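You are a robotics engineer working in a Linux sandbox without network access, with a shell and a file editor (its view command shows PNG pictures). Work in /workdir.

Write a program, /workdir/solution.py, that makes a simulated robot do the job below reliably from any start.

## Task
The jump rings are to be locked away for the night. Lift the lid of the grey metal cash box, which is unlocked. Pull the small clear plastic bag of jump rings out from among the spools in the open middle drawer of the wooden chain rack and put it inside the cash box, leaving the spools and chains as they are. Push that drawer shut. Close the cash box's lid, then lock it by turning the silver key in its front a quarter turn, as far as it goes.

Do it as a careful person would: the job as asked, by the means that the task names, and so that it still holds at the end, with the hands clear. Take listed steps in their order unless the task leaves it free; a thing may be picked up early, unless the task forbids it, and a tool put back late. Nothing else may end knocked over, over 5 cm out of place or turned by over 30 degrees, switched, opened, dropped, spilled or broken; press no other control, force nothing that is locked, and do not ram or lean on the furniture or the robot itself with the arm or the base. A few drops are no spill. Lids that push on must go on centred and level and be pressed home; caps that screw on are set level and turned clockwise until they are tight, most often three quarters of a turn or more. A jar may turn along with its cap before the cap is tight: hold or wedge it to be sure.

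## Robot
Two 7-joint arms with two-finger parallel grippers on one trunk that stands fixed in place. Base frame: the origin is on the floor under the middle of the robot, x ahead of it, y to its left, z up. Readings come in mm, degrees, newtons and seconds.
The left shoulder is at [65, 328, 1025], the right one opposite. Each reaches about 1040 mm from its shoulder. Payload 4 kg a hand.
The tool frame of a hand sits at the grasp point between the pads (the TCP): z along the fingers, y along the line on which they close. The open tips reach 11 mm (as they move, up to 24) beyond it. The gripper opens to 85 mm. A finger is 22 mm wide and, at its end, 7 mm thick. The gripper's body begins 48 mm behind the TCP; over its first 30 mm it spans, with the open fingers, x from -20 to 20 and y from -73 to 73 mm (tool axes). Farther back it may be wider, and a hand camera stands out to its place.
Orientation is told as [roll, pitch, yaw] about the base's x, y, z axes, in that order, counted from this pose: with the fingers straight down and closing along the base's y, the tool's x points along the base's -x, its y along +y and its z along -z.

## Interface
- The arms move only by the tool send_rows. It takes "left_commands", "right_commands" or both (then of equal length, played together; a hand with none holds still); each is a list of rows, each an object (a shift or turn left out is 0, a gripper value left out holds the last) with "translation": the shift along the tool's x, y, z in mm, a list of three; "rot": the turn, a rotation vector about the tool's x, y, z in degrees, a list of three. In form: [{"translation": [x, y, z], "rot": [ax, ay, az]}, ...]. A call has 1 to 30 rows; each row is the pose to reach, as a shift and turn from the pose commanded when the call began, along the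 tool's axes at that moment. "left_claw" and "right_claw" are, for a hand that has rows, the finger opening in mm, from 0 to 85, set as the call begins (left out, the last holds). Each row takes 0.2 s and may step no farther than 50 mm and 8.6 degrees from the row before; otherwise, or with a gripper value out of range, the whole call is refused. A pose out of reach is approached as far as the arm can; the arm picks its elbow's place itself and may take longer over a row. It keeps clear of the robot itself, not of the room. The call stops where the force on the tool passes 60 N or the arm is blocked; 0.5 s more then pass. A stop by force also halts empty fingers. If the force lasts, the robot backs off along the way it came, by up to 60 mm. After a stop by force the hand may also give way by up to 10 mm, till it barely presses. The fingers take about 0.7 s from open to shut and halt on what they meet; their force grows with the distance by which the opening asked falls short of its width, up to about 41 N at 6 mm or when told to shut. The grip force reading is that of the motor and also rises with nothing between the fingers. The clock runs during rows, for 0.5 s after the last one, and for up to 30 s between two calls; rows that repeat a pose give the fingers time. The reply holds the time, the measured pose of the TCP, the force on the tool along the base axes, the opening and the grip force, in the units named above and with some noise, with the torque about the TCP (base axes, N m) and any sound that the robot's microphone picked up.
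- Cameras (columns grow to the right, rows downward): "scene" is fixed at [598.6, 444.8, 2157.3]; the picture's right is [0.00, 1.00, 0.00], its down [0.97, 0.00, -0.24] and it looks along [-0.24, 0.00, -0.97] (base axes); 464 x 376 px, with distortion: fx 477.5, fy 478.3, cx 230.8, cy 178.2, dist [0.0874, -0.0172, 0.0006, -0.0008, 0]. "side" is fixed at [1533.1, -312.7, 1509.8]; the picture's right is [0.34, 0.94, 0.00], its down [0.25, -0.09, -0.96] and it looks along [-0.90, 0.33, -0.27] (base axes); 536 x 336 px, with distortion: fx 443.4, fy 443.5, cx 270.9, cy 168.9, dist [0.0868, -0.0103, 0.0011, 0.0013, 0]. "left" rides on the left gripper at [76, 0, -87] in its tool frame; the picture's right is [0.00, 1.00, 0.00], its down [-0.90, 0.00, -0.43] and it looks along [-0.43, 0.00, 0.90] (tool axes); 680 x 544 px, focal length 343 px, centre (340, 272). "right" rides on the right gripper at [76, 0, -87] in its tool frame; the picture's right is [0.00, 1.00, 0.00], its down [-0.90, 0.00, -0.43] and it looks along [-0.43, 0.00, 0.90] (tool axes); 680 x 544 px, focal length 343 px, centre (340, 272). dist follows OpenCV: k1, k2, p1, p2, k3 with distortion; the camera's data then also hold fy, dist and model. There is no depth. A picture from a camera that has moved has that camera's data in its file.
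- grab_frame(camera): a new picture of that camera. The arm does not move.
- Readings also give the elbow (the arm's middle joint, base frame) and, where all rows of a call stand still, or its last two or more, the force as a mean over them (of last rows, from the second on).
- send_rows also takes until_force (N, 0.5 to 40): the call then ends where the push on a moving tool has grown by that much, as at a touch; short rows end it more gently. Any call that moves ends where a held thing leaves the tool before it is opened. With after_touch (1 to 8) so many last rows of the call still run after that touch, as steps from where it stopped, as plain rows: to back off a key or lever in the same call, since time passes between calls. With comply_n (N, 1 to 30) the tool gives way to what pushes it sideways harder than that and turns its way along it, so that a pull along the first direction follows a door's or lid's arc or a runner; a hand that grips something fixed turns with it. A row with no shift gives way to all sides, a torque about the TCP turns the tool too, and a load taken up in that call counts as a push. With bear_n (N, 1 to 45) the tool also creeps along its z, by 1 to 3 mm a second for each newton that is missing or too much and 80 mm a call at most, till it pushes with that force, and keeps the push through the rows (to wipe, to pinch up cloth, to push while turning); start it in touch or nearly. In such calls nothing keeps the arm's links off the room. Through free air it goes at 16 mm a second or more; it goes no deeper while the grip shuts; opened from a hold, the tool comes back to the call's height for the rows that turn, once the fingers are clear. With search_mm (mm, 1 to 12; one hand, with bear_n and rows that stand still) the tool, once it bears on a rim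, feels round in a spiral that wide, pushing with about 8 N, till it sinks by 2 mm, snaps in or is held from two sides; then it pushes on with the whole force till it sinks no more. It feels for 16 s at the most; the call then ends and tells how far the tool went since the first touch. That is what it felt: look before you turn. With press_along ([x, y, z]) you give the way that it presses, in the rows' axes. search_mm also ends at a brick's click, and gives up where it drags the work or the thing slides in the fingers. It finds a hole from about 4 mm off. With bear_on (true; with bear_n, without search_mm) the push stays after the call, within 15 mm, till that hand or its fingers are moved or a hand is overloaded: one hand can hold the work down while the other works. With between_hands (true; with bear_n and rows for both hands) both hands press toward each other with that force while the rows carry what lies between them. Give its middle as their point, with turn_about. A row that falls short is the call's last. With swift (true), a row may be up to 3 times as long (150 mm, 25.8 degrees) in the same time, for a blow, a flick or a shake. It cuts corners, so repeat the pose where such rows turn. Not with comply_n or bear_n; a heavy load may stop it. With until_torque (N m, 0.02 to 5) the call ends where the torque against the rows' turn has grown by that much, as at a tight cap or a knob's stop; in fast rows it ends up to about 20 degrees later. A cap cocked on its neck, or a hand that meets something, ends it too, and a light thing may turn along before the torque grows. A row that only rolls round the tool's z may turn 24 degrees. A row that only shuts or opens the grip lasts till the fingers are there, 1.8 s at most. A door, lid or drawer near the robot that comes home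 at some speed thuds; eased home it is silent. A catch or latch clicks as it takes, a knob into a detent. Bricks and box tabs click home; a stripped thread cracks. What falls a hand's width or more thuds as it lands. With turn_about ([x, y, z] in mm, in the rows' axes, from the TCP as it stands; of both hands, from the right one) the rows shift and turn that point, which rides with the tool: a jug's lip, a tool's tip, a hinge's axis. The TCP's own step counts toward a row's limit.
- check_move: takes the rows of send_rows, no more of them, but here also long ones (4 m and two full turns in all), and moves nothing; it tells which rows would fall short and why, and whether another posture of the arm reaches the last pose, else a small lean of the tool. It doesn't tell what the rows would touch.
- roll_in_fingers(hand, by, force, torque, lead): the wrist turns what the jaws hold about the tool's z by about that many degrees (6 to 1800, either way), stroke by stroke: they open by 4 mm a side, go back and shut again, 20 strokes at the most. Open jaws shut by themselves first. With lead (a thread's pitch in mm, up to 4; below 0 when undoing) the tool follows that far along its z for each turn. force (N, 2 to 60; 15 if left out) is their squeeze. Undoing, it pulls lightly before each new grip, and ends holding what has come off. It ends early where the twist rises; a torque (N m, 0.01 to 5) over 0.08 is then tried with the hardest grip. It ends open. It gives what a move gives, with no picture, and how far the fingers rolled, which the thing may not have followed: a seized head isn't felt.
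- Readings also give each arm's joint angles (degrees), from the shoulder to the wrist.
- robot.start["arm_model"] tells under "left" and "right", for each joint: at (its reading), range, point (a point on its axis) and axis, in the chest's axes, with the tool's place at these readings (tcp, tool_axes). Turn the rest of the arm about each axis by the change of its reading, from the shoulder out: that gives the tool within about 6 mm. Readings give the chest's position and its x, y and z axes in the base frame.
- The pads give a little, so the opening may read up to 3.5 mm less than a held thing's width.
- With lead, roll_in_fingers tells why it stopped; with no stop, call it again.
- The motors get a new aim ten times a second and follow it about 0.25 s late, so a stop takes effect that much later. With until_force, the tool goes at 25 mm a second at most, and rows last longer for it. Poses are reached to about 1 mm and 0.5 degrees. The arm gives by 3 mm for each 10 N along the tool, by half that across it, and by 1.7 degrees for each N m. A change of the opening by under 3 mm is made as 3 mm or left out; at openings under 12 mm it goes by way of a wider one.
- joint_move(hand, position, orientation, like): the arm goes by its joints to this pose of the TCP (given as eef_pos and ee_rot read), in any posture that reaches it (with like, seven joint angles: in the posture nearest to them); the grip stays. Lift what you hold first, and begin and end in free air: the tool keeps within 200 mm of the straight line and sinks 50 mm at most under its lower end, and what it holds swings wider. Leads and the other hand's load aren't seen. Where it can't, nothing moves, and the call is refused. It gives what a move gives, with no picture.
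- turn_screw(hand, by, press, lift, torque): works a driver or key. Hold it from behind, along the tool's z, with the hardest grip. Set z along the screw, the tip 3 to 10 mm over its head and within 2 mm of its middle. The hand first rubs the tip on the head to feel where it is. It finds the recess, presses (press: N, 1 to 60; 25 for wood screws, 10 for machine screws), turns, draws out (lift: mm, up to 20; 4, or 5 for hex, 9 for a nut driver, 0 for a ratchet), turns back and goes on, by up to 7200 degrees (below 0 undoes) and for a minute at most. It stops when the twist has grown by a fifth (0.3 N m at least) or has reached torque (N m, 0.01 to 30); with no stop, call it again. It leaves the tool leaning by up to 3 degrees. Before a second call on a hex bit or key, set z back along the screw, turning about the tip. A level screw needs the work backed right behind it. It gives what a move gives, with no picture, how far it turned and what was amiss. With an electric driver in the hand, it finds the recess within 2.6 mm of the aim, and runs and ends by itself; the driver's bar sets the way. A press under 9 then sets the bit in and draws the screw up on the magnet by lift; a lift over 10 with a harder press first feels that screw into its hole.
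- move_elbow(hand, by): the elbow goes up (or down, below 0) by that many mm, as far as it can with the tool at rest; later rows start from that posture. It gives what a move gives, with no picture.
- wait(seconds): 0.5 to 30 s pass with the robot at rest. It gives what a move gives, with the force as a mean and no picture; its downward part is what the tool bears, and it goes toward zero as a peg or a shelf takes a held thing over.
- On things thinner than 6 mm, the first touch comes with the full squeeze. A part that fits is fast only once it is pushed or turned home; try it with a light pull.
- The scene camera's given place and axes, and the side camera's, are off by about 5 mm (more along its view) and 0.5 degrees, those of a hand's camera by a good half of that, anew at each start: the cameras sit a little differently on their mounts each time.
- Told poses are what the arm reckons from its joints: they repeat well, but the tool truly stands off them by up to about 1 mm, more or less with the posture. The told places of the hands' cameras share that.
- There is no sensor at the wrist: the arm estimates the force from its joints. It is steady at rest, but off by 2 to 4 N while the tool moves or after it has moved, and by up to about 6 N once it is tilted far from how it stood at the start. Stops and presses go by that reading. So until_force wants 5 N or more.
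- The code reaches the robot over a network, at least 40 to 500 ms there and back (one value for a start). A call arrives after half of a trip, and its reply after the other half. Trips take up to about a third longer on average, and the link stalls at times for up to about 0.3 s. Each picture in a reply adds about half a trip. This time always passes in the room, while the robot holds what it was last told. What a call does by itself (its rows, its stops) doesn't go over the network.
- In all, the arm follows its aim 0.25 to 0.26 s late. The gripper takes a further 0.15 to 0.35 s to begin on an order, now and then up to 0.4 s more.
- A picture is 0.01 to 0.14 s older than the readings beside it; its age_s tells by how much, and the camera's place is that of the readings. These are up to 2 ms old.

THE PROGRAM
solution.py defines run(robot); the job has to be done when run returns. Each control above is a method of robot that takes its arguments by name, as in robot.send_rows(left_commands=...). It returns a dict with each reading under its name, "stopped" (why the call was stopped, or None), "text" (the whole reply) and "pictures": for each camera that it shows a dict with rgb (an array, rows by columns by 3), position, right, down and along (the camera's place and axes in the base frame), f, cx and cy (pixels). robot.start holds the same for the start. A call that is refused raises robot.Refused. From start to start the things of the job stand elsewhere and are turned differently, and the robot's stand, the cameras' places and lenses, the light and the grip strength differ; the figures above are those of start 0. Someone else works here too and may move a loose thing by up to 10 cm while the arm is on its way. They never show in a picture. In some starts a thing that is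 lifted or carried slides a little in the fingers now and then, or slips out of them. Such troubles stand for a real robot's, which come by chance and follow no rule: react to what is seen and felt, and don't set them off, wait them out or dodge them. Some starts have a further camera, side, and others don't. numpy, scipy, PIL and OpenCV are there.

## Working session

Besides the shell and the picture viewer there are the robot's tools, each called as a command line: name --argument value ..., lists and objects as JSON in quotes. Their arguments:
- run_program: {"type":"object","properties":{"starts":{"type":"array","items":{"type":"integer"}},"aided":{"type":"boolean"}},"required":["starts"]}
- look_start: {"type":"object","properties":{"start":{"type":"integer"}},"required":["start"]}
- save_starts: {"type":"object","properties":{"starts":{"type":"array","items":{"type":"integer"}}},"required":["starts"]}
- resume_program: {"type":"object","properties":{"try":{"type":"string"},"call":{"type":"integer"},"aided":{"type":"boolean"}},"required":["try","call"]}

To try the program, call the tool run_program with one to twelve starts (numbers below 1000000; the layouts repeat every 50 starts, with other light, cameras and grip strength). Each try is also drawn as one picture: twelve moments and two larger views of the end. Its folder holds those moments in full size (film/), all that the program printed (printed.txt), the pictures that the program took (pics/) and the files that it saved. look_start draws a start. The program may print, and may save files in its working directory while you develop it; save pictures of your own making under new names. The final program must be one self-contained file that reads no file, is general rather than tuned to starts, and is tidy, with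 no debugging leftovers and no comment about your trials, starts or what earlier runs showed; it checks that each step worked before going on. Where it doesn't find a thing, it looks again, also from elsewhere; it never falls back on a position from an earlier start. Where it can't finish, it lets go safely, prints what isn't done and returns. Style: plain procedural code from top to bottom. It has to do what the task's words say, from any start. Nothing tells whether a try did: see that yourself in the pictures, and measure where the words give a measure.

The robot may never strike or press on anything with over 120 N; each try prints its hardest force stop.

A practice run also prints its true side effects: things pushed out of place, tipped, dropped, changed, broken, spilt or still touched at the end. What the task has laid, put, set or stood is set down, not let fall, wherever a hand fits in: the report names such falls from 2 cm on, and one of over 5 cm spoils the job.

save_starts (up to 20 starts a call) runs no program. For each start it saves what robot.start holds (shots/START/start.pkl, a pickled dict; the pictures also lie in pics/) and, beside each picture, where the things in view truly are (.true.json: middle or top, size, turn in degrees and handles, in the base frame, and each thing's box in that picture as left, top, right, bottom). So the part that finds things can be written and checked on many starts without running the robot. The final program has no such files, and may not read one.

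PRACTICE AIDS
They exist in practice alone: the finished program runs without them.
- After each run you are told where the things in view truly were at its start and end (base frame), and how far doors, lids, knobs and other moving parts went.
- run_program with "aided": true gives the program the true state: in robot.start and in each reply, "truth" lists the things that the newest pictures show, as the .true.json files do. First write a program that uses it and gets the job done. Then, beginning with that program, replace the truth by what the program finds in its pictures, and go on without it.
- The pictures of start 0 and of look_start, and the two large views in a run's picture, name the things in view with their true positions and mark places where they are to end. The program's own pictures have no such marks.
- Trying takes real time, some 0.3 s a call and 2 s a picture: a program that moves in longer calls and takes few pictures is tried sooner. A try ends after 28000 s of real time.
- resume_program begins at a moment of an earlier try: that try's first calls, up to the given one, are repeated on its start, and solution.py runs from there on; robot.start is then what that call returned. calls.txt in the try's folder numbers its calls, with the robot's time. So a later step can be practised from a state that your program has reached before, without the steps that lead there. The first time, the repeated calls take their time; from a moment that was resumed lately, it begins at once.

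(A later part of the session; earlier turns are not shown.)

run_program --starts '[154,207,208,209,210,211,212,213,214,215,216,217]' --aided true

```text
start 154: the program ran to its end; ended at 247 s after 99 calls; force stops 0; side effects: none; picture: runs/015_start154/film.png
truly, at the start (base frame, mm): cash box lid middle [649.0, -88.0, 1016.0], turned to -0.0 degrees (shut 0.0, open 105.0); small bag of jump rings middle [610.0, 350.0, 1111.0], turned 31.0 degrees; middle chain drawer middle [571.0, 309.0, 1106.0], slid to 125.0 (shut 0.0, open 125.0); cash box key middle [559.0, -98.0, 969.0], turned to 90.0 degrees (shut 0.0, open 90.0); gold rolo chain middle [529.0, 343.0, 1124.0]; gold figaro chain middle [530.0, 323.0, 1125.0]; gold wheat chain middle [530.0, 365.0, 1127.0]; green enamel chain middle [530.0, 304.0, 1126.0]; gold cable chain middle [530.0, 383.0, 1126.0]; gold paperclip chain middle [530.0, 285.0, 1127.0]; gold ring chain middle [530.0, 404.0, 1125.0]; rainbow enamel chain middle [530.0, 265.0, 1127.0]; left looped gold chain middle [532.0, 368.0, 1062.0]; gold bar chain middle [529.0, 423.0, 1124.0]; red enamel chain middle [530.0, 245.0, 1125.0]; fine gold chain middle [529.0, 444.0, 1124.0]
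truly, at the end (base frame, mm): cash box lid middle [645.0, -88.0, 1016.0], turned to -0.0 degrees (shut 0.0, open 105.0); small bag of jump rings middle [679.0, -164.0, 943.0], turned 8.0 degrees; middle chain drawer middle [696.0, 309.0, 1106.0], slid to 0.0 (shut 0.0, open 125.0); cash box key middle [555.0, -98.0, 974.0], turned to -0.0 degrees (shut 0.0, open 90.0)
truly, parts that move: cash box lid turns from 0 (shut) to 105 (open) degrees: -0 at the start, -0 to 105 on the way, -0 at the end; middle chain drawer slides from 0 (shut) to 125 (open) mm: 125 at the start, -0 to 125 on the way, 0 at the end; cash box key turns from 0 (shut) to 90 (open) degrees: 90 at the start, -0 to 90 on the way, -0 at the end; top chain drawer slides from 0 (shut) to 125 (open) mm: 0 at the start, 0 to 0 on the way, 0 at the end

start 207: the program ran to its end; ended at 243 s after 99 calls; force stops 0; side effects: none; picture: runs/015_start207/film.png
truly, at the start (base frame, mm): cash box lid middle [541.0, -1.0, 1016.0], turned to -0.0 degrees (shut 0.0, open 105.0); small bag of jump rings middle [510.0, 450.0, 1111.0], turned 31.0 degrees; middle chain drawer middle [471.0, 409.0, 1106.0], slid to 125.0 (shut 0.0, open 125.0); cash box key middle [451.0, -9.0, 969.0], turned to 90.0 degrees (shut 0.0, open 90.0); blue enamel chain middle [429.0, 325.0, 1124.0]; red enamel chain middle [430.0, 345.0, 1125.0]; green bead chain middle [429.0, 305.0, 1123.0]; rainbow enamel chain middle [430.0, 365.0, 1127.0]; pink bead chain middle [429.0, 286.0, 1124.0]; gold paperclip chain middle [430.0, 385.0, 1127.0]; turquoise bead chain middle [430.0, 267.0, 1125.0]; green enamel chain middle [430.0, 404.0, 1126.0]; right looped gold chain middle [432.0, 344.0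, 1064.0]; gold rolo chain middle [429.0, 443.0, 1124.0]; red enamel chain spool middle [496.0, 352.0, 1109.0], turned -90.0 degrees; garnet bead chain spool middle [495.0, 279.0, 1102.0], turned -90.0 degrees
truly, at the end (base frame, mm): cash box lid middle [538.0, 3.0, 1016.0], turned to -0.0 degrees (shut 0.0, open 105.0); small bag of jump rings middle [561.0, -84.0, 943.0], turned 13.0 degrees; middle chain drawer middle [596.0, 409.0, 1106.0], slid to 0.0 (shut 0.0, open 125.0); cash box key middle [448.0, -6.0, 974.0], turned to -0.0 degrees (shut 0.0, open 90.0); rose gold oval chain middle [590.0, 308.0, 1249.0]; pearl chain middle [589.0, 327.0, 1247.0]; chunky paperclip chain middle [590.0, 347.0, 1248.0]; long oval chain middle [589.0, 369.0, 1245.0]; rose gold heart chain middle [590.0, 268.0, 1251.0]; gold disc chain middle [590.0, 388.0, 1248.0]; large gold paperclip chain middle [590.0, 249.0, 1248.0]; gold heart chain middle [589.0, 406.0, 1244.0]; gold twist chain middle [589.0, 427.0, 1246.0]; double paperclip chain middle [589.0, 447.0, 1246.0]; double gold cable chain middle [587.0, 466.0, 1232.0]
truly, parts that move: cash box lid turns from 0 (shut) to 105 (open) degrees: -0 at the start, -0 to 105 on the way, -0 at the end; middle chain drawer slides from 0 (shut) to 125 (open) mm: 125 at the start, -0 to 125 on the way, 0 at the end; cash box key turns from 0 (shut) to 90 (open) degrees: 90 at the start, -0 to 90 on the way, -0 at the end; top chain drawer slides from 0 (shut) to 125 (open) mm: 0 at the start, 0 to 0 on the way, 0 at the end

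start 208: the program ran to its end; ended at 273 s after 101 calls; force stops 0; side effects: none; picture: runs/015_start208/film.png
truly, at the start (base frame, mm): cash box lid middle [823.0, -163.0, 1016.0], turned to -0.0 degrees (shut 0.0, open 105.0); small bag of jump rings middle [760.0, 300.0, 1111.0], turned 31.0 degrees; middle chain drawer middle [721.0, 259.0, 1106.0], slid to 125.0 (shut 0.0, open 125.0); cash box key middle [733.0, -160.0, 969.0], turned to 90.0 degrees (shut 0.0, open 90.0); gold rolo chain spool middle [745.0, 307.0, 1102.0], turned -90.0 degrees; gold cable chain spool middle [746.0, 341.0, 1102.0], turned -90.0 degrees; green enamel chain spool middle [746.0, 271.0, 1102.0], turned -90.0 degrees; gold bar chain spool middle [744.0, 410.0, 1102.0], turned -90.0 degrees; gold ring chain spool middle [750.0, 373.0, 1102.0], turned -90.0 degrees; red enamel chain spool middle [746.0, 202.0, 1109.0], turned -90.0 degrees; gold wheat chain spool middle [778.0, 325.0, 1102.0], turned -90.0 degrees; short empty spool middle [777.0, 357.0, 1093.0], turned -90.0 degrees; fine gold chain spool middle [775.0, 391.0, 1104.0], turned -90.0 degrees; gold figaro chain spool middle [776.0, 290.0, 1102.0], turned -90.0 degrees; gold curb chain spool middle [774.0, 421.0, 1104.0], turned -90.0 degrees; gold paperclip chain spool middle [779.0, 254.0, 1102.0], turned -90.0 degrees
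truly, at the end (base frame, mm): cash box lid middle [820.0, -165.0, 1016.0], turned to -0.0 degrees (shut 0.0, open 105.0); small bag of jump rings middle [846.0, -209.0, 943.0], turned 1.0 degrees; cash box top [827.0, -164.0, 943.0], turned -90.0 degrees; middle chain drawer middle [846.0, 259.0, 1106.0], slid to 0.0 (shut 0.0, open 125.0); cash box key middle [730.0, -163.0, 974.0], turned to -0.0 degrees (shut 0.0, open 90.0)
truly, parts that move: cash box lid turns from 0 (shut) to 105 (open) degrees: -0 at the start, -0 to 105 on the way, -0 at the end; middle chain drawer slides from 0 (shut) to 125 (open) mm: 125 at the start, -0 to 125 on the way, 0 at the end; cash box key turns from 0 (shut) to 90 (open) degrees: 90 at the start, -0 to 90 on the way, -0 at the end; top chain drawer slides from 0 (shut) to 125 (open) mm: 0 at the start, 0 to 0 on the way, 0 at the end

start 209: the program ran to its end; ended at 262 s after 100 calls; force stops 0; side effects: none; picture: runs/015_start209/film.png
truly, at the start (base frame, mm): cash box lid middle [631.0, -186.0, 1016.0], turned to -0.0 degrees (shut 0.0, open 105.0); small bag of jump rings middle [560.0, 300.0, 1111.0], turned 31.0 degrees; middle chain drawer middle [521.0, 259.0, 1106.0], slid to 125.0 (shut 0.0, open 125.0); cash box key middle [542.0, -175.0, 969.0], turned to 90.0 degrees (shut 0.0, open 90.0); gold cable chain middle [480.0, 333.0, 1126.0]; gold ring chain middle [480.0, 354.0, 1125.0]; gold wheat chain middle [480.0, 315.0, 1127.0]; gold bar chain middle [479.0, 373.0, 1124.0]; gold rolo chain middle [479.0, 293.0, 1124.0]; fine gold chain middle [479.0, 394.0, 1124.0]; gold figaro chain middle [480.0, 273.0, 1125.0]; left looped gold chain middle [482.0, 318.0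, 1062.0]; double gold curb chain middle [480.0, 414.0, 1128.0]; green enamel chain middle [480.0, 254.0, 1126.0]; rainbow enamel chain middle [480.0, 215.0, 1127.0]; gold cable chain spool middle [546.0, 341.0, 1102.0], turned -90.0 degrees
truly, at the end (base frame, mm): cash box lid middle [626.0, -191.0, 1016.0], turned to -0.0 degrees (shut 0.0, open 105.0); small bag of jump rings middle [645.0, -258.0, 943.0], turned -1.0 degrees; middle chain drawer middle [646.0, 259.0, 1106.0], slid to 0.0 (shut 0.0, open 125.0); cash box key middle [536.0, -183.0, 974.0], turned to -0.0 degrees (shut 0.0, open 90.0)
truly, parts that move: cash box lid turns from 0 (shut) to 105 (open) degrees: -0 at the start, -0 to 105 on the way, -0 at the end; middle chain drawer slides from 0 (shut) to 125 (open) mm: 125 at the start, -0 to 125 on the way, 0 at the end; cash box key turns from 0 (shut) to 90 (open) degrees: 90 at the start, -0 to 90 on the way, -0 at the end; top chain drawer slides from 0 (shut) to 125 (open) mm: 0 at the start, 0 to 0 on the way, 0 at the end

start 210: the program ran to its end; ended at 288 s after 99 calls; force stops 0; side effects: none; picture: runs/015_start210/film.png
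truly, at the start (base frame, mm): cash box lid middle [661.0, 105.0, 1016.0], turned to -0.0 degrees (shut 0.0, open 105.0); small bag of jump rings middle [610.0, 650.0, 1111.0], turned 31.0 degrees; middle chain drawer middle [571.0, 609.0, 1106.0], slid to 125.0 (shut 0.0, open 125.0); cash box key middle [572.0, 91.0, 969.0], turned to 90.0 degrees (shut 0.0, open 90.0); garnet bead chain spool middle [595.0, 479.0, 1102.0], turned -90.0 degrees; pink bead chain spool middle [630.0, 497.0, 1102.0], turned -90.0 degrees; antique gold rope chain middle [633.0, 446.0, 997.0]; red enamel chain spool middle [596.0, 552.0, 1109.0], turned -90.0 degrees; tagged empty spool middle [628.0, 532.0, 1102.0], turned -90.0 degrees; rose gold cable chain middle [634.0, 491.0, 999.0]; empty spool middle [628.0, 566.0, 1102.0], turned -90.0 degrees; green enamel chain spool middle [596.0, 621.0, 1102.0], turned -90.0 degrees; gold paperclip chain spool middle [629.0, 604.0, 1102.0], turned -90.0 degrees; gold rolo chain spool middle [595.0, 657.0, 1102.0], turned -90.0 degrees; gold bangle middle [710.0, -420.0, 943.0], turned -90.0 degrees; gold figaro chain spool middle [626.0, 640.0, 1102.0], turned -90.0 degrees
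truly, at the end (base frame, mm): cash box lid middle [655.0, 102.0, 1016.0], turned to -0.0 degrees (shut 0.0, open 105.0); small bag of jump rings middle [690.0, 69.0, 943.0], turned 12.0 degrees; middle chain drawer middle [696.0, 609.0, 1106.0], slid to 0.0 (shut 0.0, open 125.0); cash box key middle [566.0, 88.0, 974.0], turned to -0.0 degrees (shut 0.0, open 90.0)
truly, parts that move: cash box lid turns from 0 (shut) to 105 (open) degrees: -0 at the start, -0 to 105 on the way, -0 at the end; middle chain drawer slides from 0 (shut) to 125 (open) mm: 125 at the start, -0 to 125 on the way, 0 at the end; cash box key turns from 0 (shut) to 90 (open) degrees: 90 at the start, -0 to 90 on the way, -0 at the end; welder power key slides from 0 (shut) to 2 (open) mm: -0 at the start, -0 to -0 on the way, -0 at the end; top chain drawer slides from 0 (shut) to 125 (open) mm: 0 at the start, 0 to 0 on the way, 0 at the end

start 211: the program ran to its end; ended at 274 s after 99 calls; force stops 0; side effects: none; picture: runs/015_start211/film.png
truly, at the start (base frame, mm): cash box lid middle [714.0, -185.0, 1016.0], turned to -0.0 degrees (shut 0.0, open 105.0); small bag of jump rings middle [660.0, 300.0, 1111.0], turned 31.0 degrees; middle chain drawer middle [621.0, 259.0, 1106.0], slid to 125.0 (shut 0.0, open 125.0); cash box key middle [624.0, -195.0, 969.0], turned to 90.0 degrees (shut 0.0, open 90.0); left looped gold chain middle [582.0, 318.0, 1062.0]; right looped gold chain middle [582.0, 194.0, 1064.0]; gold cable chain spool middle [646.0, 341.0, 1102.0], turned -90.0 degrees; gold rolo chain spool middle [645.0, 307.0, 1102.0], turned -90.0 degrees; gold ring chain spool middle [650.0, 373.0, 1102.0], turned -90.0 degrees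; green enamel chain spool middle [646.0, 271.0, 1102.0], turned -90.0 degrees; gold bar chain spool middle [644.0, 410.0, 1102.0], turned -90.0 degrees; red enamel chain spool middle [646.0, 202.0, 1109.0], turned -90.0 degrees; gold wheat chain spool middle [678.0, 325.0, 1102.0], turned -90.0 degrees; short empty spool middle [677.0, 357.0, 1093.0], turned -90.0 degrees; fine gold chain spool middle [675.0, 391.0, 1104.0], turned -90.0 degrees; gold figaro chain spool middle [676.0, 290.0, 1102.0], turned -90.0 degrees
truly, at the end (base frame, mm): cash box lid middle [710.0, -178.0, 1016.0], turned to -0.0 degrees (shut 0.0, open 105.0); small bag of jump rings middle [747.0, -249.0, 943.0], turned 8.0 degrees; cash box top [717.0, -176.0, 943.0], turned -82.0 degrees; middle chain drawer middle [746.0, 259.0, 1106.0], slid to 0.0 (shut 0.0, open 125.0); cash box key middle [620.0, -188.0, 974.0], turned to -0.0 degrees (shut 0.0, open 90.0)
truly, parts that move: cash box lid turns from 0 (shut) to 105 (open) degrees: -0 at the start, -0 to 105 on the way, -0 at the end; middle chain drawer slides from 0 (shut) to 125 (open) mm: 125 at the start, -0 to 125 on the way, 0 at the end; cash box key turns from 0 (shut) to 90 (open) degrees: 90 at the start, -0 to 90 on the way, -0 at the end; top chain drawer slides from 0 (shut) to 125 (open) mm: 0 at the start, 0 to 0 on the way, 0 at the end

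start 212: the program ran to its end; ended at 157 s after 60 calls; force stops 0; side effects: none; picture: runs/015_start212/film.png
truly, at the start (base frame, mm): cash box lid middle [664.0, -269.0, 1016.0], turned to -0.0 degrees (shut 0.0, open 105.0); small bag of jump rings middle [962.0, 98.0, 1111.0], turned -14.0 degrees; middle chain drawer middle [905.0, 98.0, 1106.0], slid to 125.0 (shut 0.0, open 125.0); cash box key middle [597.0, -209.0, 969.0], turned to 90.0 degrees (shut 0.0, open 90.0); welding stylus middle [490.0, -554.0, 948.0], turned -135.0 degrees; spare gold rope chain spool middle [580.0, -552.0, 962.0], turned -135.0 degrees; cash box middle [665.0, -268.0, 966.0], turned -128.0 degrees; copper earth plate middle [388.0, -657.0, 946.0], turned -135.0 degrees; gold bangle middle [276.0, -728.0, 943.0], turned -135.0 degrees
truly, at the end (base frame, mm): cash box lid middle [768.0, -351.0, 1075.0], turned to 105.0 degrees (shut 0.0, open 105.0); small bag of jump rings middle [962.0, 98.0, 1111.0], turned -14.0 degrees; cash box top [671.0, -273.0, 943.0], turned -128.0 degrees; middle chain drawer middle [905.0, 98.0, 1106.0], slid to 125.0 (shut 0.0, open 125.0); cash box key middle [597.0, -209.0, 969.0], turned to 90.0 degrees (shut 0.0, open 90.0)
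truly, parts that move: cash box lid turns from 0 (shut) to 105 (open) degrees: -0 at the start, -0 to 105 on the way, 105 at the end; middle chain drawer slides from 0 (shut) to 125 (open) mm: 125 at the start, 125 to 125 on the way, 125 at the end; cash box key turns from 0 (shut) to 90 (open) degrees: 90 at the start, 90 to 90 on the way, 90 at the end
Not done: put the bag in it, shut the drawer, close the lid, lock the box (the bag is not to be seen in the drawer).

start 213: the program ran to its end; ended at 295 s after 104 calls; force stops 0; side effects: none; picture: runs/015_start213/film.png
truly, at the start (base frame, mm): cash box lid middle [610.0, -270.0, 1016.0], turned to -0.0 degrees (shut 0.0, open 105.0); small bag of jump rings middle [560.0, 300.0, 1111.0], turned 31.0 degrees; middle chain drawer middle [521.0, 259.0, 1106.0], slid to 125.0 (shut 0.0, open 125.0); cash box key middle [520.0, -275.0, 969.0], turned to 90.0 degrees (shut 0.0, open 90.0); gold cable chain middle [480.0, 333.0, 1126.0]; gold ring chain middle [480.0, 354.0, 1125.0]; gold wheat chain middle [480.0, 315.0, 1127.0]; gold bar chain middle [479.0, 373.0, 1124.0]; gold rolo chain middle [479.0, 293.0, 1124.0]; fine gold chain middle [479.0, 394.0, 1124.0]; gold figaro chain middle [480.0, 273.0, 1125.0]; left looped gold chain middle [482.0, 318.0, 1062.0]; double gold curb chain middle [480.0, 414.0, 1128.0]; green enamel chain middle [480.0, 254.0, 1126.0]; gold cable chain spool middle [546.0, 341.0, 1102.0], turned -90.0 degrees; gold rolo chain spool middle [545.0, 307.0, 1102.0], turned -90.0 degrees
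truly, at the end (base frame, mm): cash box lid middle [607.0, -272.0, 1016.0], turned to -0.0 degrees (shut 0.0, open 105.0); small bag of jump rings middle [635.0, -314.0, 943.0], turned -4.0 degrees; cash box top [614.0, -270.0, 943.0], turned -85.0 degrees; middle chain drawer middle [646.0, 259.0, 1106.0], slid to 0.0 (shut 0.0, open 125.0); cash box key middle [517.0, -278.0, 974.0], turned to -0.0 degrees (shut 0.0, open 90.0)
truly, parts that move: cash box lid turns from 0 (shut) to 105 (open) degrees: -0 at the start, -0 to 105 on the way, -0 at the end; middle chain drawer slides from 0 (shut) to 125 (open) mm: 125 at the start, -0 to 125 on the way, 0 at the end; cash box key turns from 0 (shut) to 90 (open) degrees: 90 at the start, -0 to 90 on the way, -0 at the end; top chain drawer slides from 0 (shut) to 125 (open) mm: 0 at the start, 0 to 0 on the way, 0 at the end; welder power key slides from 0 (shut) to 2 (open) mm: -0 at the start, -0 to -0 on the way, -0 at the end

start 214: the program ran to its end; ended at 268 s after 100 calls; force stops 0; side effects: none; picture: runs/015_start214/film.png
truly, at the start (base frame, mm): cash box lid middle [644.0, -288.0, 1016.0], turned to -0.0 degrees (shut 0.0, open 105.0); small bag of jump rings middle [560.0, 200.0, 1111.0], turned 31.0 degrees; middle chain drawer middle [521.0, 159.0, 1106.0], slid to 125.0 (shut 0.0, open 125.0); cash box key middle [555.0, -274.0, 969.0], turned to 90.0 degrees (shut 0.0, open 90.0); double gold curb chain middle [480.0, 314.0, 1128.0]; fine gold chain middle [479.0, 294.0, 1124.0]; gold bar chain middle [479.0, 273.0, 1124.0]; gold ring chain middle [480.0, 254.0, 1125.0]; gold wheat chain middle [480.0, 215.0, 1127.0]; gold bar chain spool middle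 [544.0, 310.0, 1102.0], turned -90.0 degrees; gold ring chain spool middle [550.0, 273.0, 1102.0], turned -90.0 degrees; gold cable chain spool middle [546.0, 241.0, 1102.0], turned -90.0 degrees; gold curb chain spool middle [574.0, 321.0, 1104.0], turned -90.0 degrees; fine gold chain spool middle [575.0, 291.0, 1104.0], turned -90.0 degrees; gold rolo chain spool middle [545.0, 207.0, 1102.0], turned -90.0 degrees; short empty spool middle [577.0, 257.0, 1093.0], turned -90.0 degrees
truly, at the end (base frame, mm): cash box lid middle [640.0, -288.0, 1016.0], turned to -0.0 degrees (shut 0.0, open 105.0); small bag of jump rings middle [656.0, -376.0, 943.0], turned -13.0 degrees; middle chain drawer middle [646.0, 159.0, 1106.0], slid to 0.0 (shut 0.0, open 125.0); cash box key middle [551.0, -275.0, 974.0], turned to -0.0 degrees (shut 0.0, open 90.0)
truly, parts that move: cash box lid turns from 0 (shut) to 105 (open) degrees: -0 at the start, -0 to 105 on the way, -0 at the end; middle chain drawer slides from 0 (shut) to 125 (open) mm: 125 at the start, -0 to 125 on the way, 0 at the end; cash box key turns from 0 (shut) to 90 (open) degrees: 90 at the start, -0 to 90 on the way, -0 at the end; top chain drawer slides from 0 (shut) to 125 (open) mm: 0 at the start, 0 to 0 on the way, 0 at the end; bottom chain drawer slides from 0 (shut) to 125 (open) mm: 0 at the start, 0 to 0 on the way, 0 at the end

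start 215: the program ran to its end; ended at 277 s after 99 calls; force stops 0; side effects: none; picture: runs/015_start215/film.png
truly, at the start (base frame, mm): cash box lid middle [596.0, -118.0, 1016.0], turned to -0.0 degrees (shut 0.0, open 105.0); small bag of jump rings middle [560.0, 350.0, 1111.0], turned 31.0 degrees; middle chain drawer middle [521.0, 309.0, 1106.0], slid to 125.0 (shut 0.0, open 125.0); cash box key middle [507.0, -133.0, 969.0], turned to 90.0 degrees (shut 0.0, open 90.0); gold rolo chain middle [479.0, 343.0, 1124.0]; gold figaro chain middle [480.0, 323.0, 1125.0]; gold wheat chain middle [480.0, 365.0, 1127.0]; green enamel chain middle [480.0, 304.0, 1126.0]; gold cable chain middle [480.0, 383.0, 1126.0]; gold paperclip chain middle [480.0, 285.0, 1127.0]; gold ring chain middle [480.0, 404.0, 1125.0]; rainbow enamel chain middle [480.0, 265.0, 1127.0]; left looped gold chain middle [482.0, 368.0, 1062.0]; gold bar chain middle [479.0, 423.0, 1124.0]; red enamel chain middle [480.0, 245.0, 1125.0]; right looped gold chain middle [482.0, 244.0, 1064.0]
truly, at the end (base frame, mm): cash box lid middle [592.0, -119.0, 1016.0], turned to -0.0 degrees (shut 0.0, open 105.0); small bag of jump rings middle [636.0, -184.0, 943.0], turned 16.0 degrees; cash box top [599.0, -117.0, 943.0], turned -78.0 degrees; middle chain drawer middle [646.0, 309.0, 1106.0], slid to 0.0 (shut 0.0, open 125.0); cash box key middle [504.0, -136.0, 974.0], turned to 0.0 degrees (shut 0.0, open 90.0)
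truly, parts that move: cash box lid turns from 0 (shut) to 105 (open) degrees: -0 at the start, -0 to 105 on the way, -0 at the end; middle chain drawer slides from 0 (shut) to 125 (open) mm: 125 at the start, -0 to 125 on the way, 0 at the end; cash box key turns from 0 (shut) to 90 (open) degrees: 90 at the start, -0 to 90 on the way, 0 at the end; top chain drawer slides from 0 (shut) to 125 (open) mm: 0 at the start, 0 to 0 on the way, 0 at the end

start 216: the program ran to its end; ended at 264 s after 100 calls; force stops 0; side effects: none; picture: runs/015_start216/film.png
truly, at the start (base frame, mm): cash box lid middle [641.0, -137.0, 1016.0], turned to -0.0 degrees (shut 0.0, open 105.0); small bag of jump rings middle [610.0, 400.0, 1111.0], turned 31.0 degrees; middle chain drawer middle [571.0, 359.0, 1106.0], slid to 125.0 (shut 0.0, open 125.0); cash box key middle [551.0, -132.0, 969.0], turned to 90.0 degrees (shut 0.0, open 90.0); gold paperclip chain middle [530.0, 335.0, 1127.0]; green enamel chain middle [530.0, 354.0, 1126.0]; rainbow enamel chain middle [530.0, 315.0, 1127.0]; gold figaro chain middle [530.0, 373.0, 1125.0]; red enamel chain middle [530.0, 295.0, 1125.0]; gold rolo chain middle [529.0, 393.0, 1124.0]; blue enamel chain middle [529.0, 275.0, 1124.0]; green bead chain middle [529.0, 255.0, 1123.0]; gold wheat chain middle [530.0, 415.0, 1127.0]; right looped gold chain middle [532.0, 294.0, 1064.0]; pink bead chain middle [529.0, 236.0, 1124.0]; left looped gold chain middle [532.0, 418.0, 1062.0]
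truly, at the end (base frame, mm): cash box lid middle [636.0, -137.0, 1016.0], turned to -0.0 degrees (shut 0.0, open 105.0); small bag of jump rings middle [658.0, -205.0, 943.0], turned 3.0 degrees; middle chain drawer middle [696.0, 359.0, 1106.0], slid to 0.0 (shut 0.0, open 125.0); cash box key middle [546.0, -132.0, 974.0], turned to -0.0 degrees (shut 0.0, open 90.0)
truly, parts that move: cash box lid turns from 0 (shut) to 105 (open) degrees: -0 at the start, -0 to 105 on the way, -0 at the end; middle chain drawer slides from 0 (shut) to 125 (open) mm: 125 at the start, -0 to 125 on the way, 0 at the end; cash box key turns from 0 (shut) to 90 (open) degrees: 90 at the start, -0 to 90 on the way, -0 at the end; welder power key slides from 0 (shut) to 2 (open) mm: -0 at the start, -0 to -0 on the way, -0 at the end; top chain drawer slides from 0 (shut) to 125 (open) mm: 0 at the start, 0 to 0 on the way, 0 at the end

start 217: the program ran to its end; ended at 270 s after 98 calls; force stops 0; side effects: none; picture: runs/015_start217/film.png
truly, at the start (base frame, mm): cash box lid middle [618.0, -37.0, 1016.0], turned to -0.0 degrees (shut 0.0, open 105.0); small bag of jump rings middle [560.0, 500.0, 1111.0], turned 31.0 degrees; middle chain drawer middle [521.0, 459.0, 1106.0], slid to 125.0 (shut 0.0, open 125.0); cash box key middle [528.0, -40.0, 969.0], turned to 90.0 degrees (shut 0.0, open 90.0); pink bead chain middle [479.0, 336.0, 1124.0]; green bead chain middle [479.0, 355.0, 1123.0]; turquoise bead chain middle [480.0, 317.0, 1125.0]; garnet bead chain middle [479.0, 296.0, 1124.0]; blue enamel chain middle [479.0, 375.0, 1124.0]; red enamel chain middle [480.0, 395.0, 1125.0]; rainbow enamel chain middle [480.0, 415.0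, 1127.0]; right looped gold chain middle [482.0, 394.0, 1064.0]; green enamel chain middle [480.0, 454.0, 1126.0]; garnet bead chain spool middle [545.0, 329.0, 1102.0], turned -90.0 degrees; red enamel chain spool middle [546.0, 402.0, 1109.0], turned -90.0 degrees; pink bead chain spool middle [580.0, 347.0, 1102.0], turned -90.0 degrees
truly, at the end (base frame, mm): cash box lid middle [613.0, -37.0, 1016.0], turned to -0.0 degrees (shut 0.0, open 105.0); middle chain drawer middle [646.0, 459.0, 1106.0], slid to 0.0 (shut 0.0, open 125.0); cash box key middle [523.0, -40.0, 974.0], turned to 0.0 degrees (shut 0.0, open 90.0)
truly, parts that move: cash box lid turns from 0 (shut) to 105 (open) degrees: -0 at the start, -0 to 105 on the way, -0 at the end; middle chain drawer slides from 0 (shut) to 125 (open) mm: 125 at the start, -0 to 125 on the way, 0 at the end; cash box key turns from 0 (shut) to 90 (open) degrees: 90 at the start, -0 to 90 on the way, 0 at the end; welder power key slides from 0 (shut) to 2 (open) mm: -0 at the start, -0 to -0 on the way, -0 at the end; top chain drawer slides from 0 (shut) to 125 (open) mm: 0 at the start, 0 to 0 on the way, 0 at the end
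```

```bash
cd /workdir && python stats.py 015; grep -E "FIT|PLAN|LOOK" runs/015_start212/log.txt | cut -c1-200 | tail -32
```

```text
015_start154 []
015_start207 ["stow_bag@48:['heard: thud', ' 4 (left ): the held thing left the tool; "]
015_start208 ["close_lid@77:['heard: thud']"]
015_start209 []
015_start210 []
015_start211 []
015_start212 []
015_start213 []
015_start214 []
015_start215 []
015_start216 []
015_start217 []
survey rack                                                n 12 q 0.27..0.37 (015_start215) mean [-1.5  3.5  0.   0.   0. ] max [ 7.  17.2  0.   0.7  0. ]
survey box                                                 n 12 q 0.28..0.41 (015_start154) mean [-1.9 -0.7  0.   0.1  0. ] max [14.1  8.9  0.   2.4  0. ]
survey/inspect_rack rack                                   n 12 q 0.41..0.53 (015_start212) mean [-1.3  0.3  0.4  0.  -1. ] max [3.6 1.8 2.  0.5 1.7]
survey/inspect_box margin                                  n 12 q 0.32..0.42 (015_start215)
survey/inspect_box box                                     n 12 q 0.51..0.61 (015_start215) mean [ 0.2  0.1 -0.1  0.1 -0.1] max [2.5 1.9 3.  0.5 0.4]
open_lid/approach_box/refine_box box                       n 12 q 0.43..0.55 (015_start217) mean [-0.8 -1.5 -0.2 -0.1 -0.1] max [3.3 3.1 3.  0.4 0.4]
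open_lid/raise_lid/refine_box box                          n 12 q 0.53..0.67 (015_start154) mean [-0.6 -1.3 -0.4 -0.1 -0.1] max [4.2 3.2 3.  0.6 0.4]
open_lid/inspect_box margin                                n 12 q 0.12..0.23 (015_start215)
open_lid/inspect_box box                                   n 12 q 0.49..0.57 (015_start217) mean [ 0.3  0.7 -1.1  0.1  1.1] max [3.  2.9 3.  0.6 1.8]
stow_bag/take_bag/approach_bag bag                         n 14 q 0.30..0.76 (015_start212) mean [-2.3 -6.   0.4 -7.8] max [ 14.2  83.4   2.  115. ]
stow_bag/take_bag/approach_bag/refine_bag bag              n 13 q 0.08..0.97 (015_start212) mean [0.1 0.7 0.4 0.2] max [15.2  6.4  2.   6.9]
stow_bag/take_bag/refine_bag bag                           n 11 q 0.91..0.97 (015_start207) mean [ 1.2 -0.   0.4  0.7] max [3.8 1.9 2.  1.6]
stow_bag/lay_bag/refine_box box                            n 11 q 0.57..0.75 (015_start210) mean [-0.6  0.7  0.5 -0.   1.1] max [4.5 9.8 3.  0.4 1.8]
stow_bag/inspect_box margin                                n 11 q 0.12..0.34 (015_start216)
stow_bag/inspect_box box                                   n 11 q 0.50..0.56 (015_start210) mean [ 0.2  0.4 -1.4  0.1  1.3] max [2.9 2.5 3.  0.6 1.9]
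pale                                                       n 11 q 2172.00..2384.00 (015_start215)
shut_drawer/inspect_drawer rack                            n 11 q 0.37..0.46 (015_start214) mean [-1.4  0.4  0.4 -0.  -0.4] max [3.6 1.8 2.  0.5 0.8]
close_lid/inspect_box margin                               n 22 q 0.13..0.46 (015_start215)
close_lid/inspect_box box                                  n 22 q 0.50..0.64 (015_start217) mean [ 0.5  0.5 -0.5  0.   0.5] max [3.1 2.8 3.  0.6 1.6]
close_lid/approach_box/refine_box box                      n 11 q 0.45..0.63 (015_start209) mean [ 2.1 -0.7  0.8 -0.1  1.1] max [4.5 3.9 3.  1.  1.6]
close_lid/lower_lid/refine_box box                         n 11 q 0.51..0.61 (015_start154) mean [ 1.  -0.5  0.7 -0.3  0.3] max [4.3 2.4 2.9 0.5 1.8]
close_lid/lower_lid/refine_box box low                     n 11 q 0.37..0.51 (015_start217) mean [ 0.1 -1.4  0.8 -0.1 -0.3] max [3.4 2.8 2.7 0.4 0.9]
lock_box/swing_key/approach_box/refine_box box             n 22 q 0.54..0.69 (015_start217) mean [ 0.   0.1  0.1  0.  -0.1] max [3.2 2.3 3.  0.7 0.4]
lock_box/swing_key/refine_box box                          n 22 q 0.55..0.67 (015_start207) mean [-0.1 -0.   0.2 -0.  -0.1] max [2.9 1.9 3.  0.5 0.4]
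stow_bag/lay_bag/inspect_box margin                        n  1 q 0.35..0.35 (015_start213)
stow_bag/lay_bag/inspect_box box                           n  1 q 0.55..0.55 (015_start213) mean [-1.3  1.3 -0.3  0.1  0.7] max [1.3 1.3 0.3 0.1 0.7]
   FIT survey/inspect_box box [ 600.5 -217.4  941.1  -38.2    0.1   84.1] q 0.60 err [-0.2 -0.6  1.1  0.3  0.1 -5.9]
   FIT survey/inspect_box box [486.9 -91.6 938.  -43.5 107.   52.5] q 0.18 err [-167.3   27.    -2.    -5.   107.   -37.5]
PLAN open_lid/approach_box/stand_by right (50,) [  21.   12.  -24.  101. -121.  -72.  -14.]
   LOOK 09_right_openlid-approachbox-refinebox ([962.0, 98.0, 1111.0], -14.0, 3, [1080.0, 1143.0])
   FIT open_lid/approach_box/refine_box box [ 596.9 -216.8  940.   -38.3    0.1   94.7] q 0.46 err [-3.3 -2.4 -0.   0.2  0.1  4.7]
   LOOK 10_right_openlid-raiselid-refinebox ([962.0, 98.0, 1111.0], -14.0, 3, [1080.0, 1143.0])
   FIT open_lid/raise_lid/refine_box box [ 598.  -217.   940.   -38.4    0.1   21.4] q 0.62 err [ -2.4  -1.9  -0.    0.1   0.1 -68.6]
PLAN open_lid/inspect_box/stand_by right (0, 45) [ 46.  15.  -1.  78.  45.  84. -89.]
   LOOK 11_right_openlid-inspectbox ([962.0, 98.0, 1111.0], -14.0, 3, [1080.0, 1143.0])
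   FIT open_lid/inspect_box box [ 601.  -217.   940.9  -38.1   -1.3   93.9] q 0.40 err [  -0.6    0.8    0.9    0.  -106.3    3.9]
   FIT open_lid/inspect_box box [ 601.1 -216.6  940.7  -37.7  105.9   73.5] q 0.57 err [ -0.8   1.2   0.7   0.4   0.9 -16.5]
PLAN stow_bag/take_bag/approach_bag/stand_by left (25, 52) [19. 38.  0. 41. -1. 49.  1.]
   LOOK 12_left_stowbag-takebag-approachbag ([962.0, 98.0, 1111.0], -14.0, 3, [1080.0, 1143.0])
   LOOK 13_left_stowbag-takebag-approachbag ([962.0, 98.0, 1111.0], -14.0, 3, [1080.0, 1143.0])
   LOOK 14_left_stowbag-takebag-approachbag ([962.0, 98.0, 1111.0], -14.0, 3, [1080.0, 1143.0])
   FIT stow_bag/take_bag/approach_bag bag [ 957.8   99.5 1143.8  -15. ] q 0.43 err [-4.5  0.4  0.8 -1. ]
PLAN stow_bag/take_bag/approach_bag/stand_by left (58, 18, 8, 8) [14. 38.  0. 49. -2. 26. 10.]
   LOOK 15_left_stowbag-takebag-approachbag-refinebag ([962.0, 98.0, 1111.0], -14.0, 3, [1080.0, 1143.0])
   FIT stow_bag/take_bag/approach_bag/refine_bag bag [ 952.1  107.1 1143.8  -12.5] q 0.08 err [-11.8   6.4   0.8   1.5]
PLAN stow_bag/take_bag/approach_bag/stand_by left (25, 62) [ 10.  37.  -2.  54. -15.  28.  18.]
   LOOK 16_left_stowbag-takebag-approachbag ([962.0, 98.0, 1111.0], -14.0, 3, [1080.0, 1143.0])
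   LOOK 17_left_stowbag-takebag-approachbag ([962.0, 98.0, 1111.0], -14.0, 3, [1080.0, 1143.0])
   LOOK 18_left_stowbag-takebag-approachbag ([962.0, 98.0, 1111.0], -14.0, 3, [1080.0, 1143.0])
   FIT stow_bag/take_bag/approach_bag bag [ 959.4   99.2 1143.8  -14.7] q 0.54 err [-2.8  0.6  0.8 -0.7]
PLAN stow_bag/take_bag/approach_bag/stand_by left (58, 18, 8, 8) [14. 39.  0. 49. -1. 26.  9.]
   LOOK 19_left_stowbag-takebag-approachbag-refinebag ([962.0, 98.0, 1111.0], -14.0, 3, [1080.0, 1143.0])
   FIT stow_bag/take_bag/approach_bag/refine_bag bag [ 977.4   97.  1143.8  -20.9] q 0.15 err [15.2  2.7  0.8 -6.9]
PLAN stow_bag/take_bag/approach_bag/stand_by left (25, 52) [ 28.  32.   1.  52.   8.  45. -11.]
   LOOK 20_left_stowbag-takebag-approachbag ([962.0, 98.0, 1111.0], -14.0, 3, [1080.0, 1143.0])
   LOOK 21_left_stowbag-takebag-approachbag ([962.0, 98.0, 1111.0], -14.0, 3, [1080.0, 1143.0])
   LOOK 22_left_stowbag-takebag-approachbag ([962.0, 98.0, 1111.0], -14.0, 3, [1080.0, 1143.0])
   FIT stow_bag/take_bag/approach_bag bag [ 928.    20.6 1143.8 -129. ] q 0.30 err [ -14.2  -83.4    0.8 -115. ]
```

```bash
cd /workdir && grep -B9 -A7 "held thing left" runs/015_start207/log.txt | cut -c1-260; echo; grep -B12 -A3 "thud" runs/015_start208/log.txt | cut -c1-220; cat dev.py; python - <<'E'
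import cv2,glob,numpy as np
fs=[glob.glob('/workdir/runs/015_start212/%02d_*.png'%i)[0] for i in (13,15,17,19)]
im=[cv2.imread(f) for f in fs]
cv2.imwrite('/tmp/a.png',np.vstack([np.hstack(im[:2]),np.hstack(im[2:])]))
E
```

```text
   FIT stow_bag/take_bag/refine_bag bag [ 512.4  452.3 1142.7   31.9] q 0.91 err [ 3.3  0.7 -0.3  0.9]
 42 s l t115 [ 501.4  446.3 1153.3] F [0. 0. 2.] w 22.4 q [ -8   0  -1  95  15  59 -30] 
 43 s l t116 [ 501.6  446.2 1153.6] F [-0.2 -0.6  1.5] w 1.3 q [ -8   0  -1  94  14  59 -30] 
 44 s l t119 [ 501.1  444.7 1210.3] F [-0.6  0.6 -2.2] w 0.7 q [ -7   0  -1  84  14  69 -28] 
 45 s l t120 [ 480.7  432.5 1278.5] F [-0.5  0.1 -0.9] w 0.7 q [ -6  -1  -2  72  14  82 -26] 
PLAN stow_bag/lay_bag left (0, 30, -42, 5, 0) [ -6.  -1.  -2.  72.  14.  82. -26.]
 46 s l t128 [ 529.7   24.8 1141.4] F [-1.1  1.9 -1.5] w 0.7 q [  8   8 -21  96 -14  36 -60] 
   LOOK 17_left_stowbag-laybag-refinebox ([539.0, -3.0, 1110.0], 21.0, 48, [1082.0, 1138.0])
   FIT stow_bag/lay_bag/refine_box box [461.   -7.2 942.4   8.2 105.   62.1] q 0.67 err [  1.7   4.6   2.4   0.1  -0.  -27.9]
 48 s l t130 [ 546.    11.  1082.7] F [-0.7  1.1 -1.4] w 0.0 q [ 10  14 -21 100 -12  26 -60] ['heard: thud', 'stopped in row 4 (left hand): the held thing left the tool; the commanded pose is now the measured one']
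PLAN stow_bag/inspect_box/stand_by left (-25, 45) [ 63. -11.  -0. 105.  37.  57. -59.]
 49 j l t133 [ 375.4   56.  1195.6] F [ 0.6  1.7 -1.7] w 0.0 q [ 62 -11  -1 105  37  57 -59] 
   LOOK 18_left_stowbag-inspectbox ([565.0, -87.0, 943.0], 14.0, 90, [943.0, 944.0])
   FIT stow_bag/inspect_box box [460.9 -10.  937.    8.4  -2.   94.4] q 0.32 err [   1.2    1.9   -3.     0.3 -107.     4.4]
   FIT stow_bag/inspect_box box [461.2 -10.1 938.    8.7 106.9  84.8] q 0.55 err [ 1.5  1.7 -2.   0.6  1.9 -5.2]
   FIT pale 2384
PLAN shut_drawer/stand_by left (-1, 0, 50) [ 42. -31. -11. 114.  36.  66.  31.]

   FIT close_lid/approach_box/refine_box box [ 746.3 -165.   941.1    0.6  105.6   34.4] q 0.58 err [  4.3  -2.1   1.1   0.    0.6 -55.6]
 68 s r t202 [ 955.2 -222.4 1165.2] F [-0.8  1.7  0.3] w 34.4 q [   9   52   -1   30   12   41 -104] 
 69 s r t203 [ 955.4 -222.8 1166. ] F [-1.   1.4 -0.1] w 15.7 q [   9   52   -2   31   12   41 -103] 
 70 s r t207 [ 838.3 -224.5 1157.4] F [-1.7 -0.2  3.4] w 16.4 q [  42   39   48   94    8  -25 -124] 
 71 s r t208 [ 839.5 -222.9 1153.9] F [ 0.9  2.2 -1.9] w 24.8 q [  42   39   48   94    8  -25 -124] 
 72 s r t210 [ 833.3 -224.3 1156. ] F [-1.4  1.1 -1.4] w 24.5 q [  33   32   34   88   20   -8 -127] 
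 73 s r t211 [ 833.1 -224.7 1156.6] F [-1.7  0.7  0.9] w 44.5 q [  33   32   33   88   20   -7 -127] 
   LOOK 22_right_closelid-lowerlid-refinebox ([848.0, -208.0, 943.0], 1.0, 90, [943.0, 944.0])
   FIT close_lid/lower_lid/refine_box box [ 743.3 -163.6  940.5   -0.4   58.5   -0.9] q 0.61 err [  3.3  -0.6   0.5  -0.4   0.3 -90.9]
 75 s r t219 [ 742.5 -223.3 1066.4] F [-3.3  1.2 -0.7] w 44.8 q [  20   25    9   92   24   16 -124] 
   LOOK 23_right_closelid-lowerlid-refinebox ([846.0, -208.0, 943.0], 0.0, 90, [943.0, 944.0])
   FIT close_lid/lower_lid/refine_box box [ 738.2 -164.8  940.8   -0.5   15.    -0.5] q 0.50 err [  0.3  -2.8   0.8   0.1  -0.2 -90.5]
 77 s r t225 [ 731.9 -224.1 1020.5] F [-1.5  1.1  0.2] w 44.5 q [  26   27   18   99   26    7 -129] ['heard: thud']
 78 s r t227 [ 689.7 -225.6 1117.3] F [-1.3  0.6 -0.2] w 44.5 q [  20   16    8   96   25   22 -124] 
PLAN close_lid/inspect_box/stand_by right (0, 45) [ 24.  12.  -1.  82.  25.  46. -36.]
 79 j r t232 [ 645.6 -163.9 1194.3] F [-0.9  1.1 -0.4] w 44.5 q [ 22  12  -3  82  26  46 -36] 
import re,sys,time,pickle,glob,os
exec(''.join(open('/workdir/src/'+f).read() for f in ('a_base.py','b_arm.py','c_vision.py','d_paths.py')))
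np.set_printoptions(precision=1,suppress=True,linewidth=220)
def loadpic(f):
    f=f[:-4]; c,r,w=pickle.load(open(f+'.pkl','rb')); cam=os.path.basename(f).split('_')[1]
    c=dict(c,rgb=cv2.imread(f+'.png')[:,:,::-1]); r=dict(r,pictures={cam:c})
    if cam in HANDS and cam+'_ee_rot' not in r:
        d=os.path.dirname(f); L=open(d+'/log.txt' if os.path.exists(d+'/log.txt') else d+'/printed.txt').read().split('\n')
        i=[k for k,l in enumerate(L) if 'LOOK '+os.path.basename(f) in l][0]
        m=[m for m in (re.match(r' *\d+ [sj] %s t\d+ \[(.*?)\] F .*? w (\S+)'%cam[0],l) for l in L[:i]) if m][-1]
        a=np.radians(25.47); C=np.array([[0,1,0],[-np.cos(a),0,-np.sin(a)],[-np.sin(a),0,np.cos(a)]])
        R=np.array([c[k] for k in ('right','down','along')]).T@C
        r[cam+'_eef_pos']=np.array(m[1].split(),float); r[cam+'_width']=float(m[2]); r[cam+'_ee_rot']=Rotation.from_matrix(R@DOWN).as_euler('xyz',degrees=True)
    return r,cam,w
def draw(view,parts,k=2):
    im=cv2.resize(view['rgb'][:,:,::-1],None,fx=k,fy=k,interpolation=cv2.INTER_CUBIC)
    for o,org,ax in parts:
        P=org[0]+o[:,0]@ax[0].T; rel=(P-view['eye'])@ax[0]; fac=np.minimum((rel*o[:,2]).sum(1),(rel*o[:,3]).sum(1))<0
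        for (u,v),ok in zip(pixels(view,P)[0],fac):
            if ok and abs(u)<2000 and abs(v)<2000: cv2.circle(im,(int(((u+.5)*k-.5)*8),int(((v+.5)*k-.5)*8)),9,(0,0,255),-1,cv2.LINE_AA,3)
    return im
def truebox(r):
    T={t['name']:t for t in r['truth']}
    if 'cash box lid' not in T: return None
    l=T['cash box lid']; yaw=np.degrees(np.arctan2(-l['axis'][0],l['axis'][1]))
    box=np.array([*(np.array(l['pivot'])-turn('z',yaw)@HINGE)[:2],yaw,l['now'],90.])
    if 'cash box key' in T:
        k=np.array(T['cash box key']['pivot']); d=l['pivot']-k; box[2]=(yaw+np.degrees(np.arctan2(d[1],d[0])))/2; box[:2]=k[:2]; box[4]=T['cash box key']['now']
    return np.r_[box[:2],TABLE,box[2:]]
_M={}
def mounts(run):
    f=run+'/mount.pkl'
    if not os.path.exists(f):
        pickle.dump({h:calibrate(h,[loadpic(glob.glob(run+'/*_%s_survey.png'%h)[0])[0]]) for h in HANDS},open(f,'wb'))
    world['mount']=pickle.load(open(f,'rb')); return world['mount']
def getview(f):
    mounts(os.path.dirname(f)); r,cam,w=loadpic(f); return as_view(r,cam),r,w
def sheet(ims,n,out='v/a.png'):
    H=max(i.shape[0] for i in ims);W=max(i.shape[1] for i in ims)
    ims=[np.pad(i,((0,H-i.shape[0]),(0,W-i.shape[1]),(0,0))) for i in ims]
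    while len(ims)%n: ims.append(ims[0]*0)
    im=np.vstack([np.hstack(ims[i:i+n]) for i in range(0,len(ims),n)]); k=min(1,1900/im.shape[1])
    cv2.imwrite(out,cv2.resize(im,None,fx=k,fy=k,interpolation=cv2.INTER_AREA))
def truerack(r,w):
    T={t['name']:t for t in r['truth']}; k=w['rack']
    return np.array([k[0],k[1],TABLE,k[2],T['middle chain drawer']['now'] if 'middle chain drawer' in T else k[3]])
```

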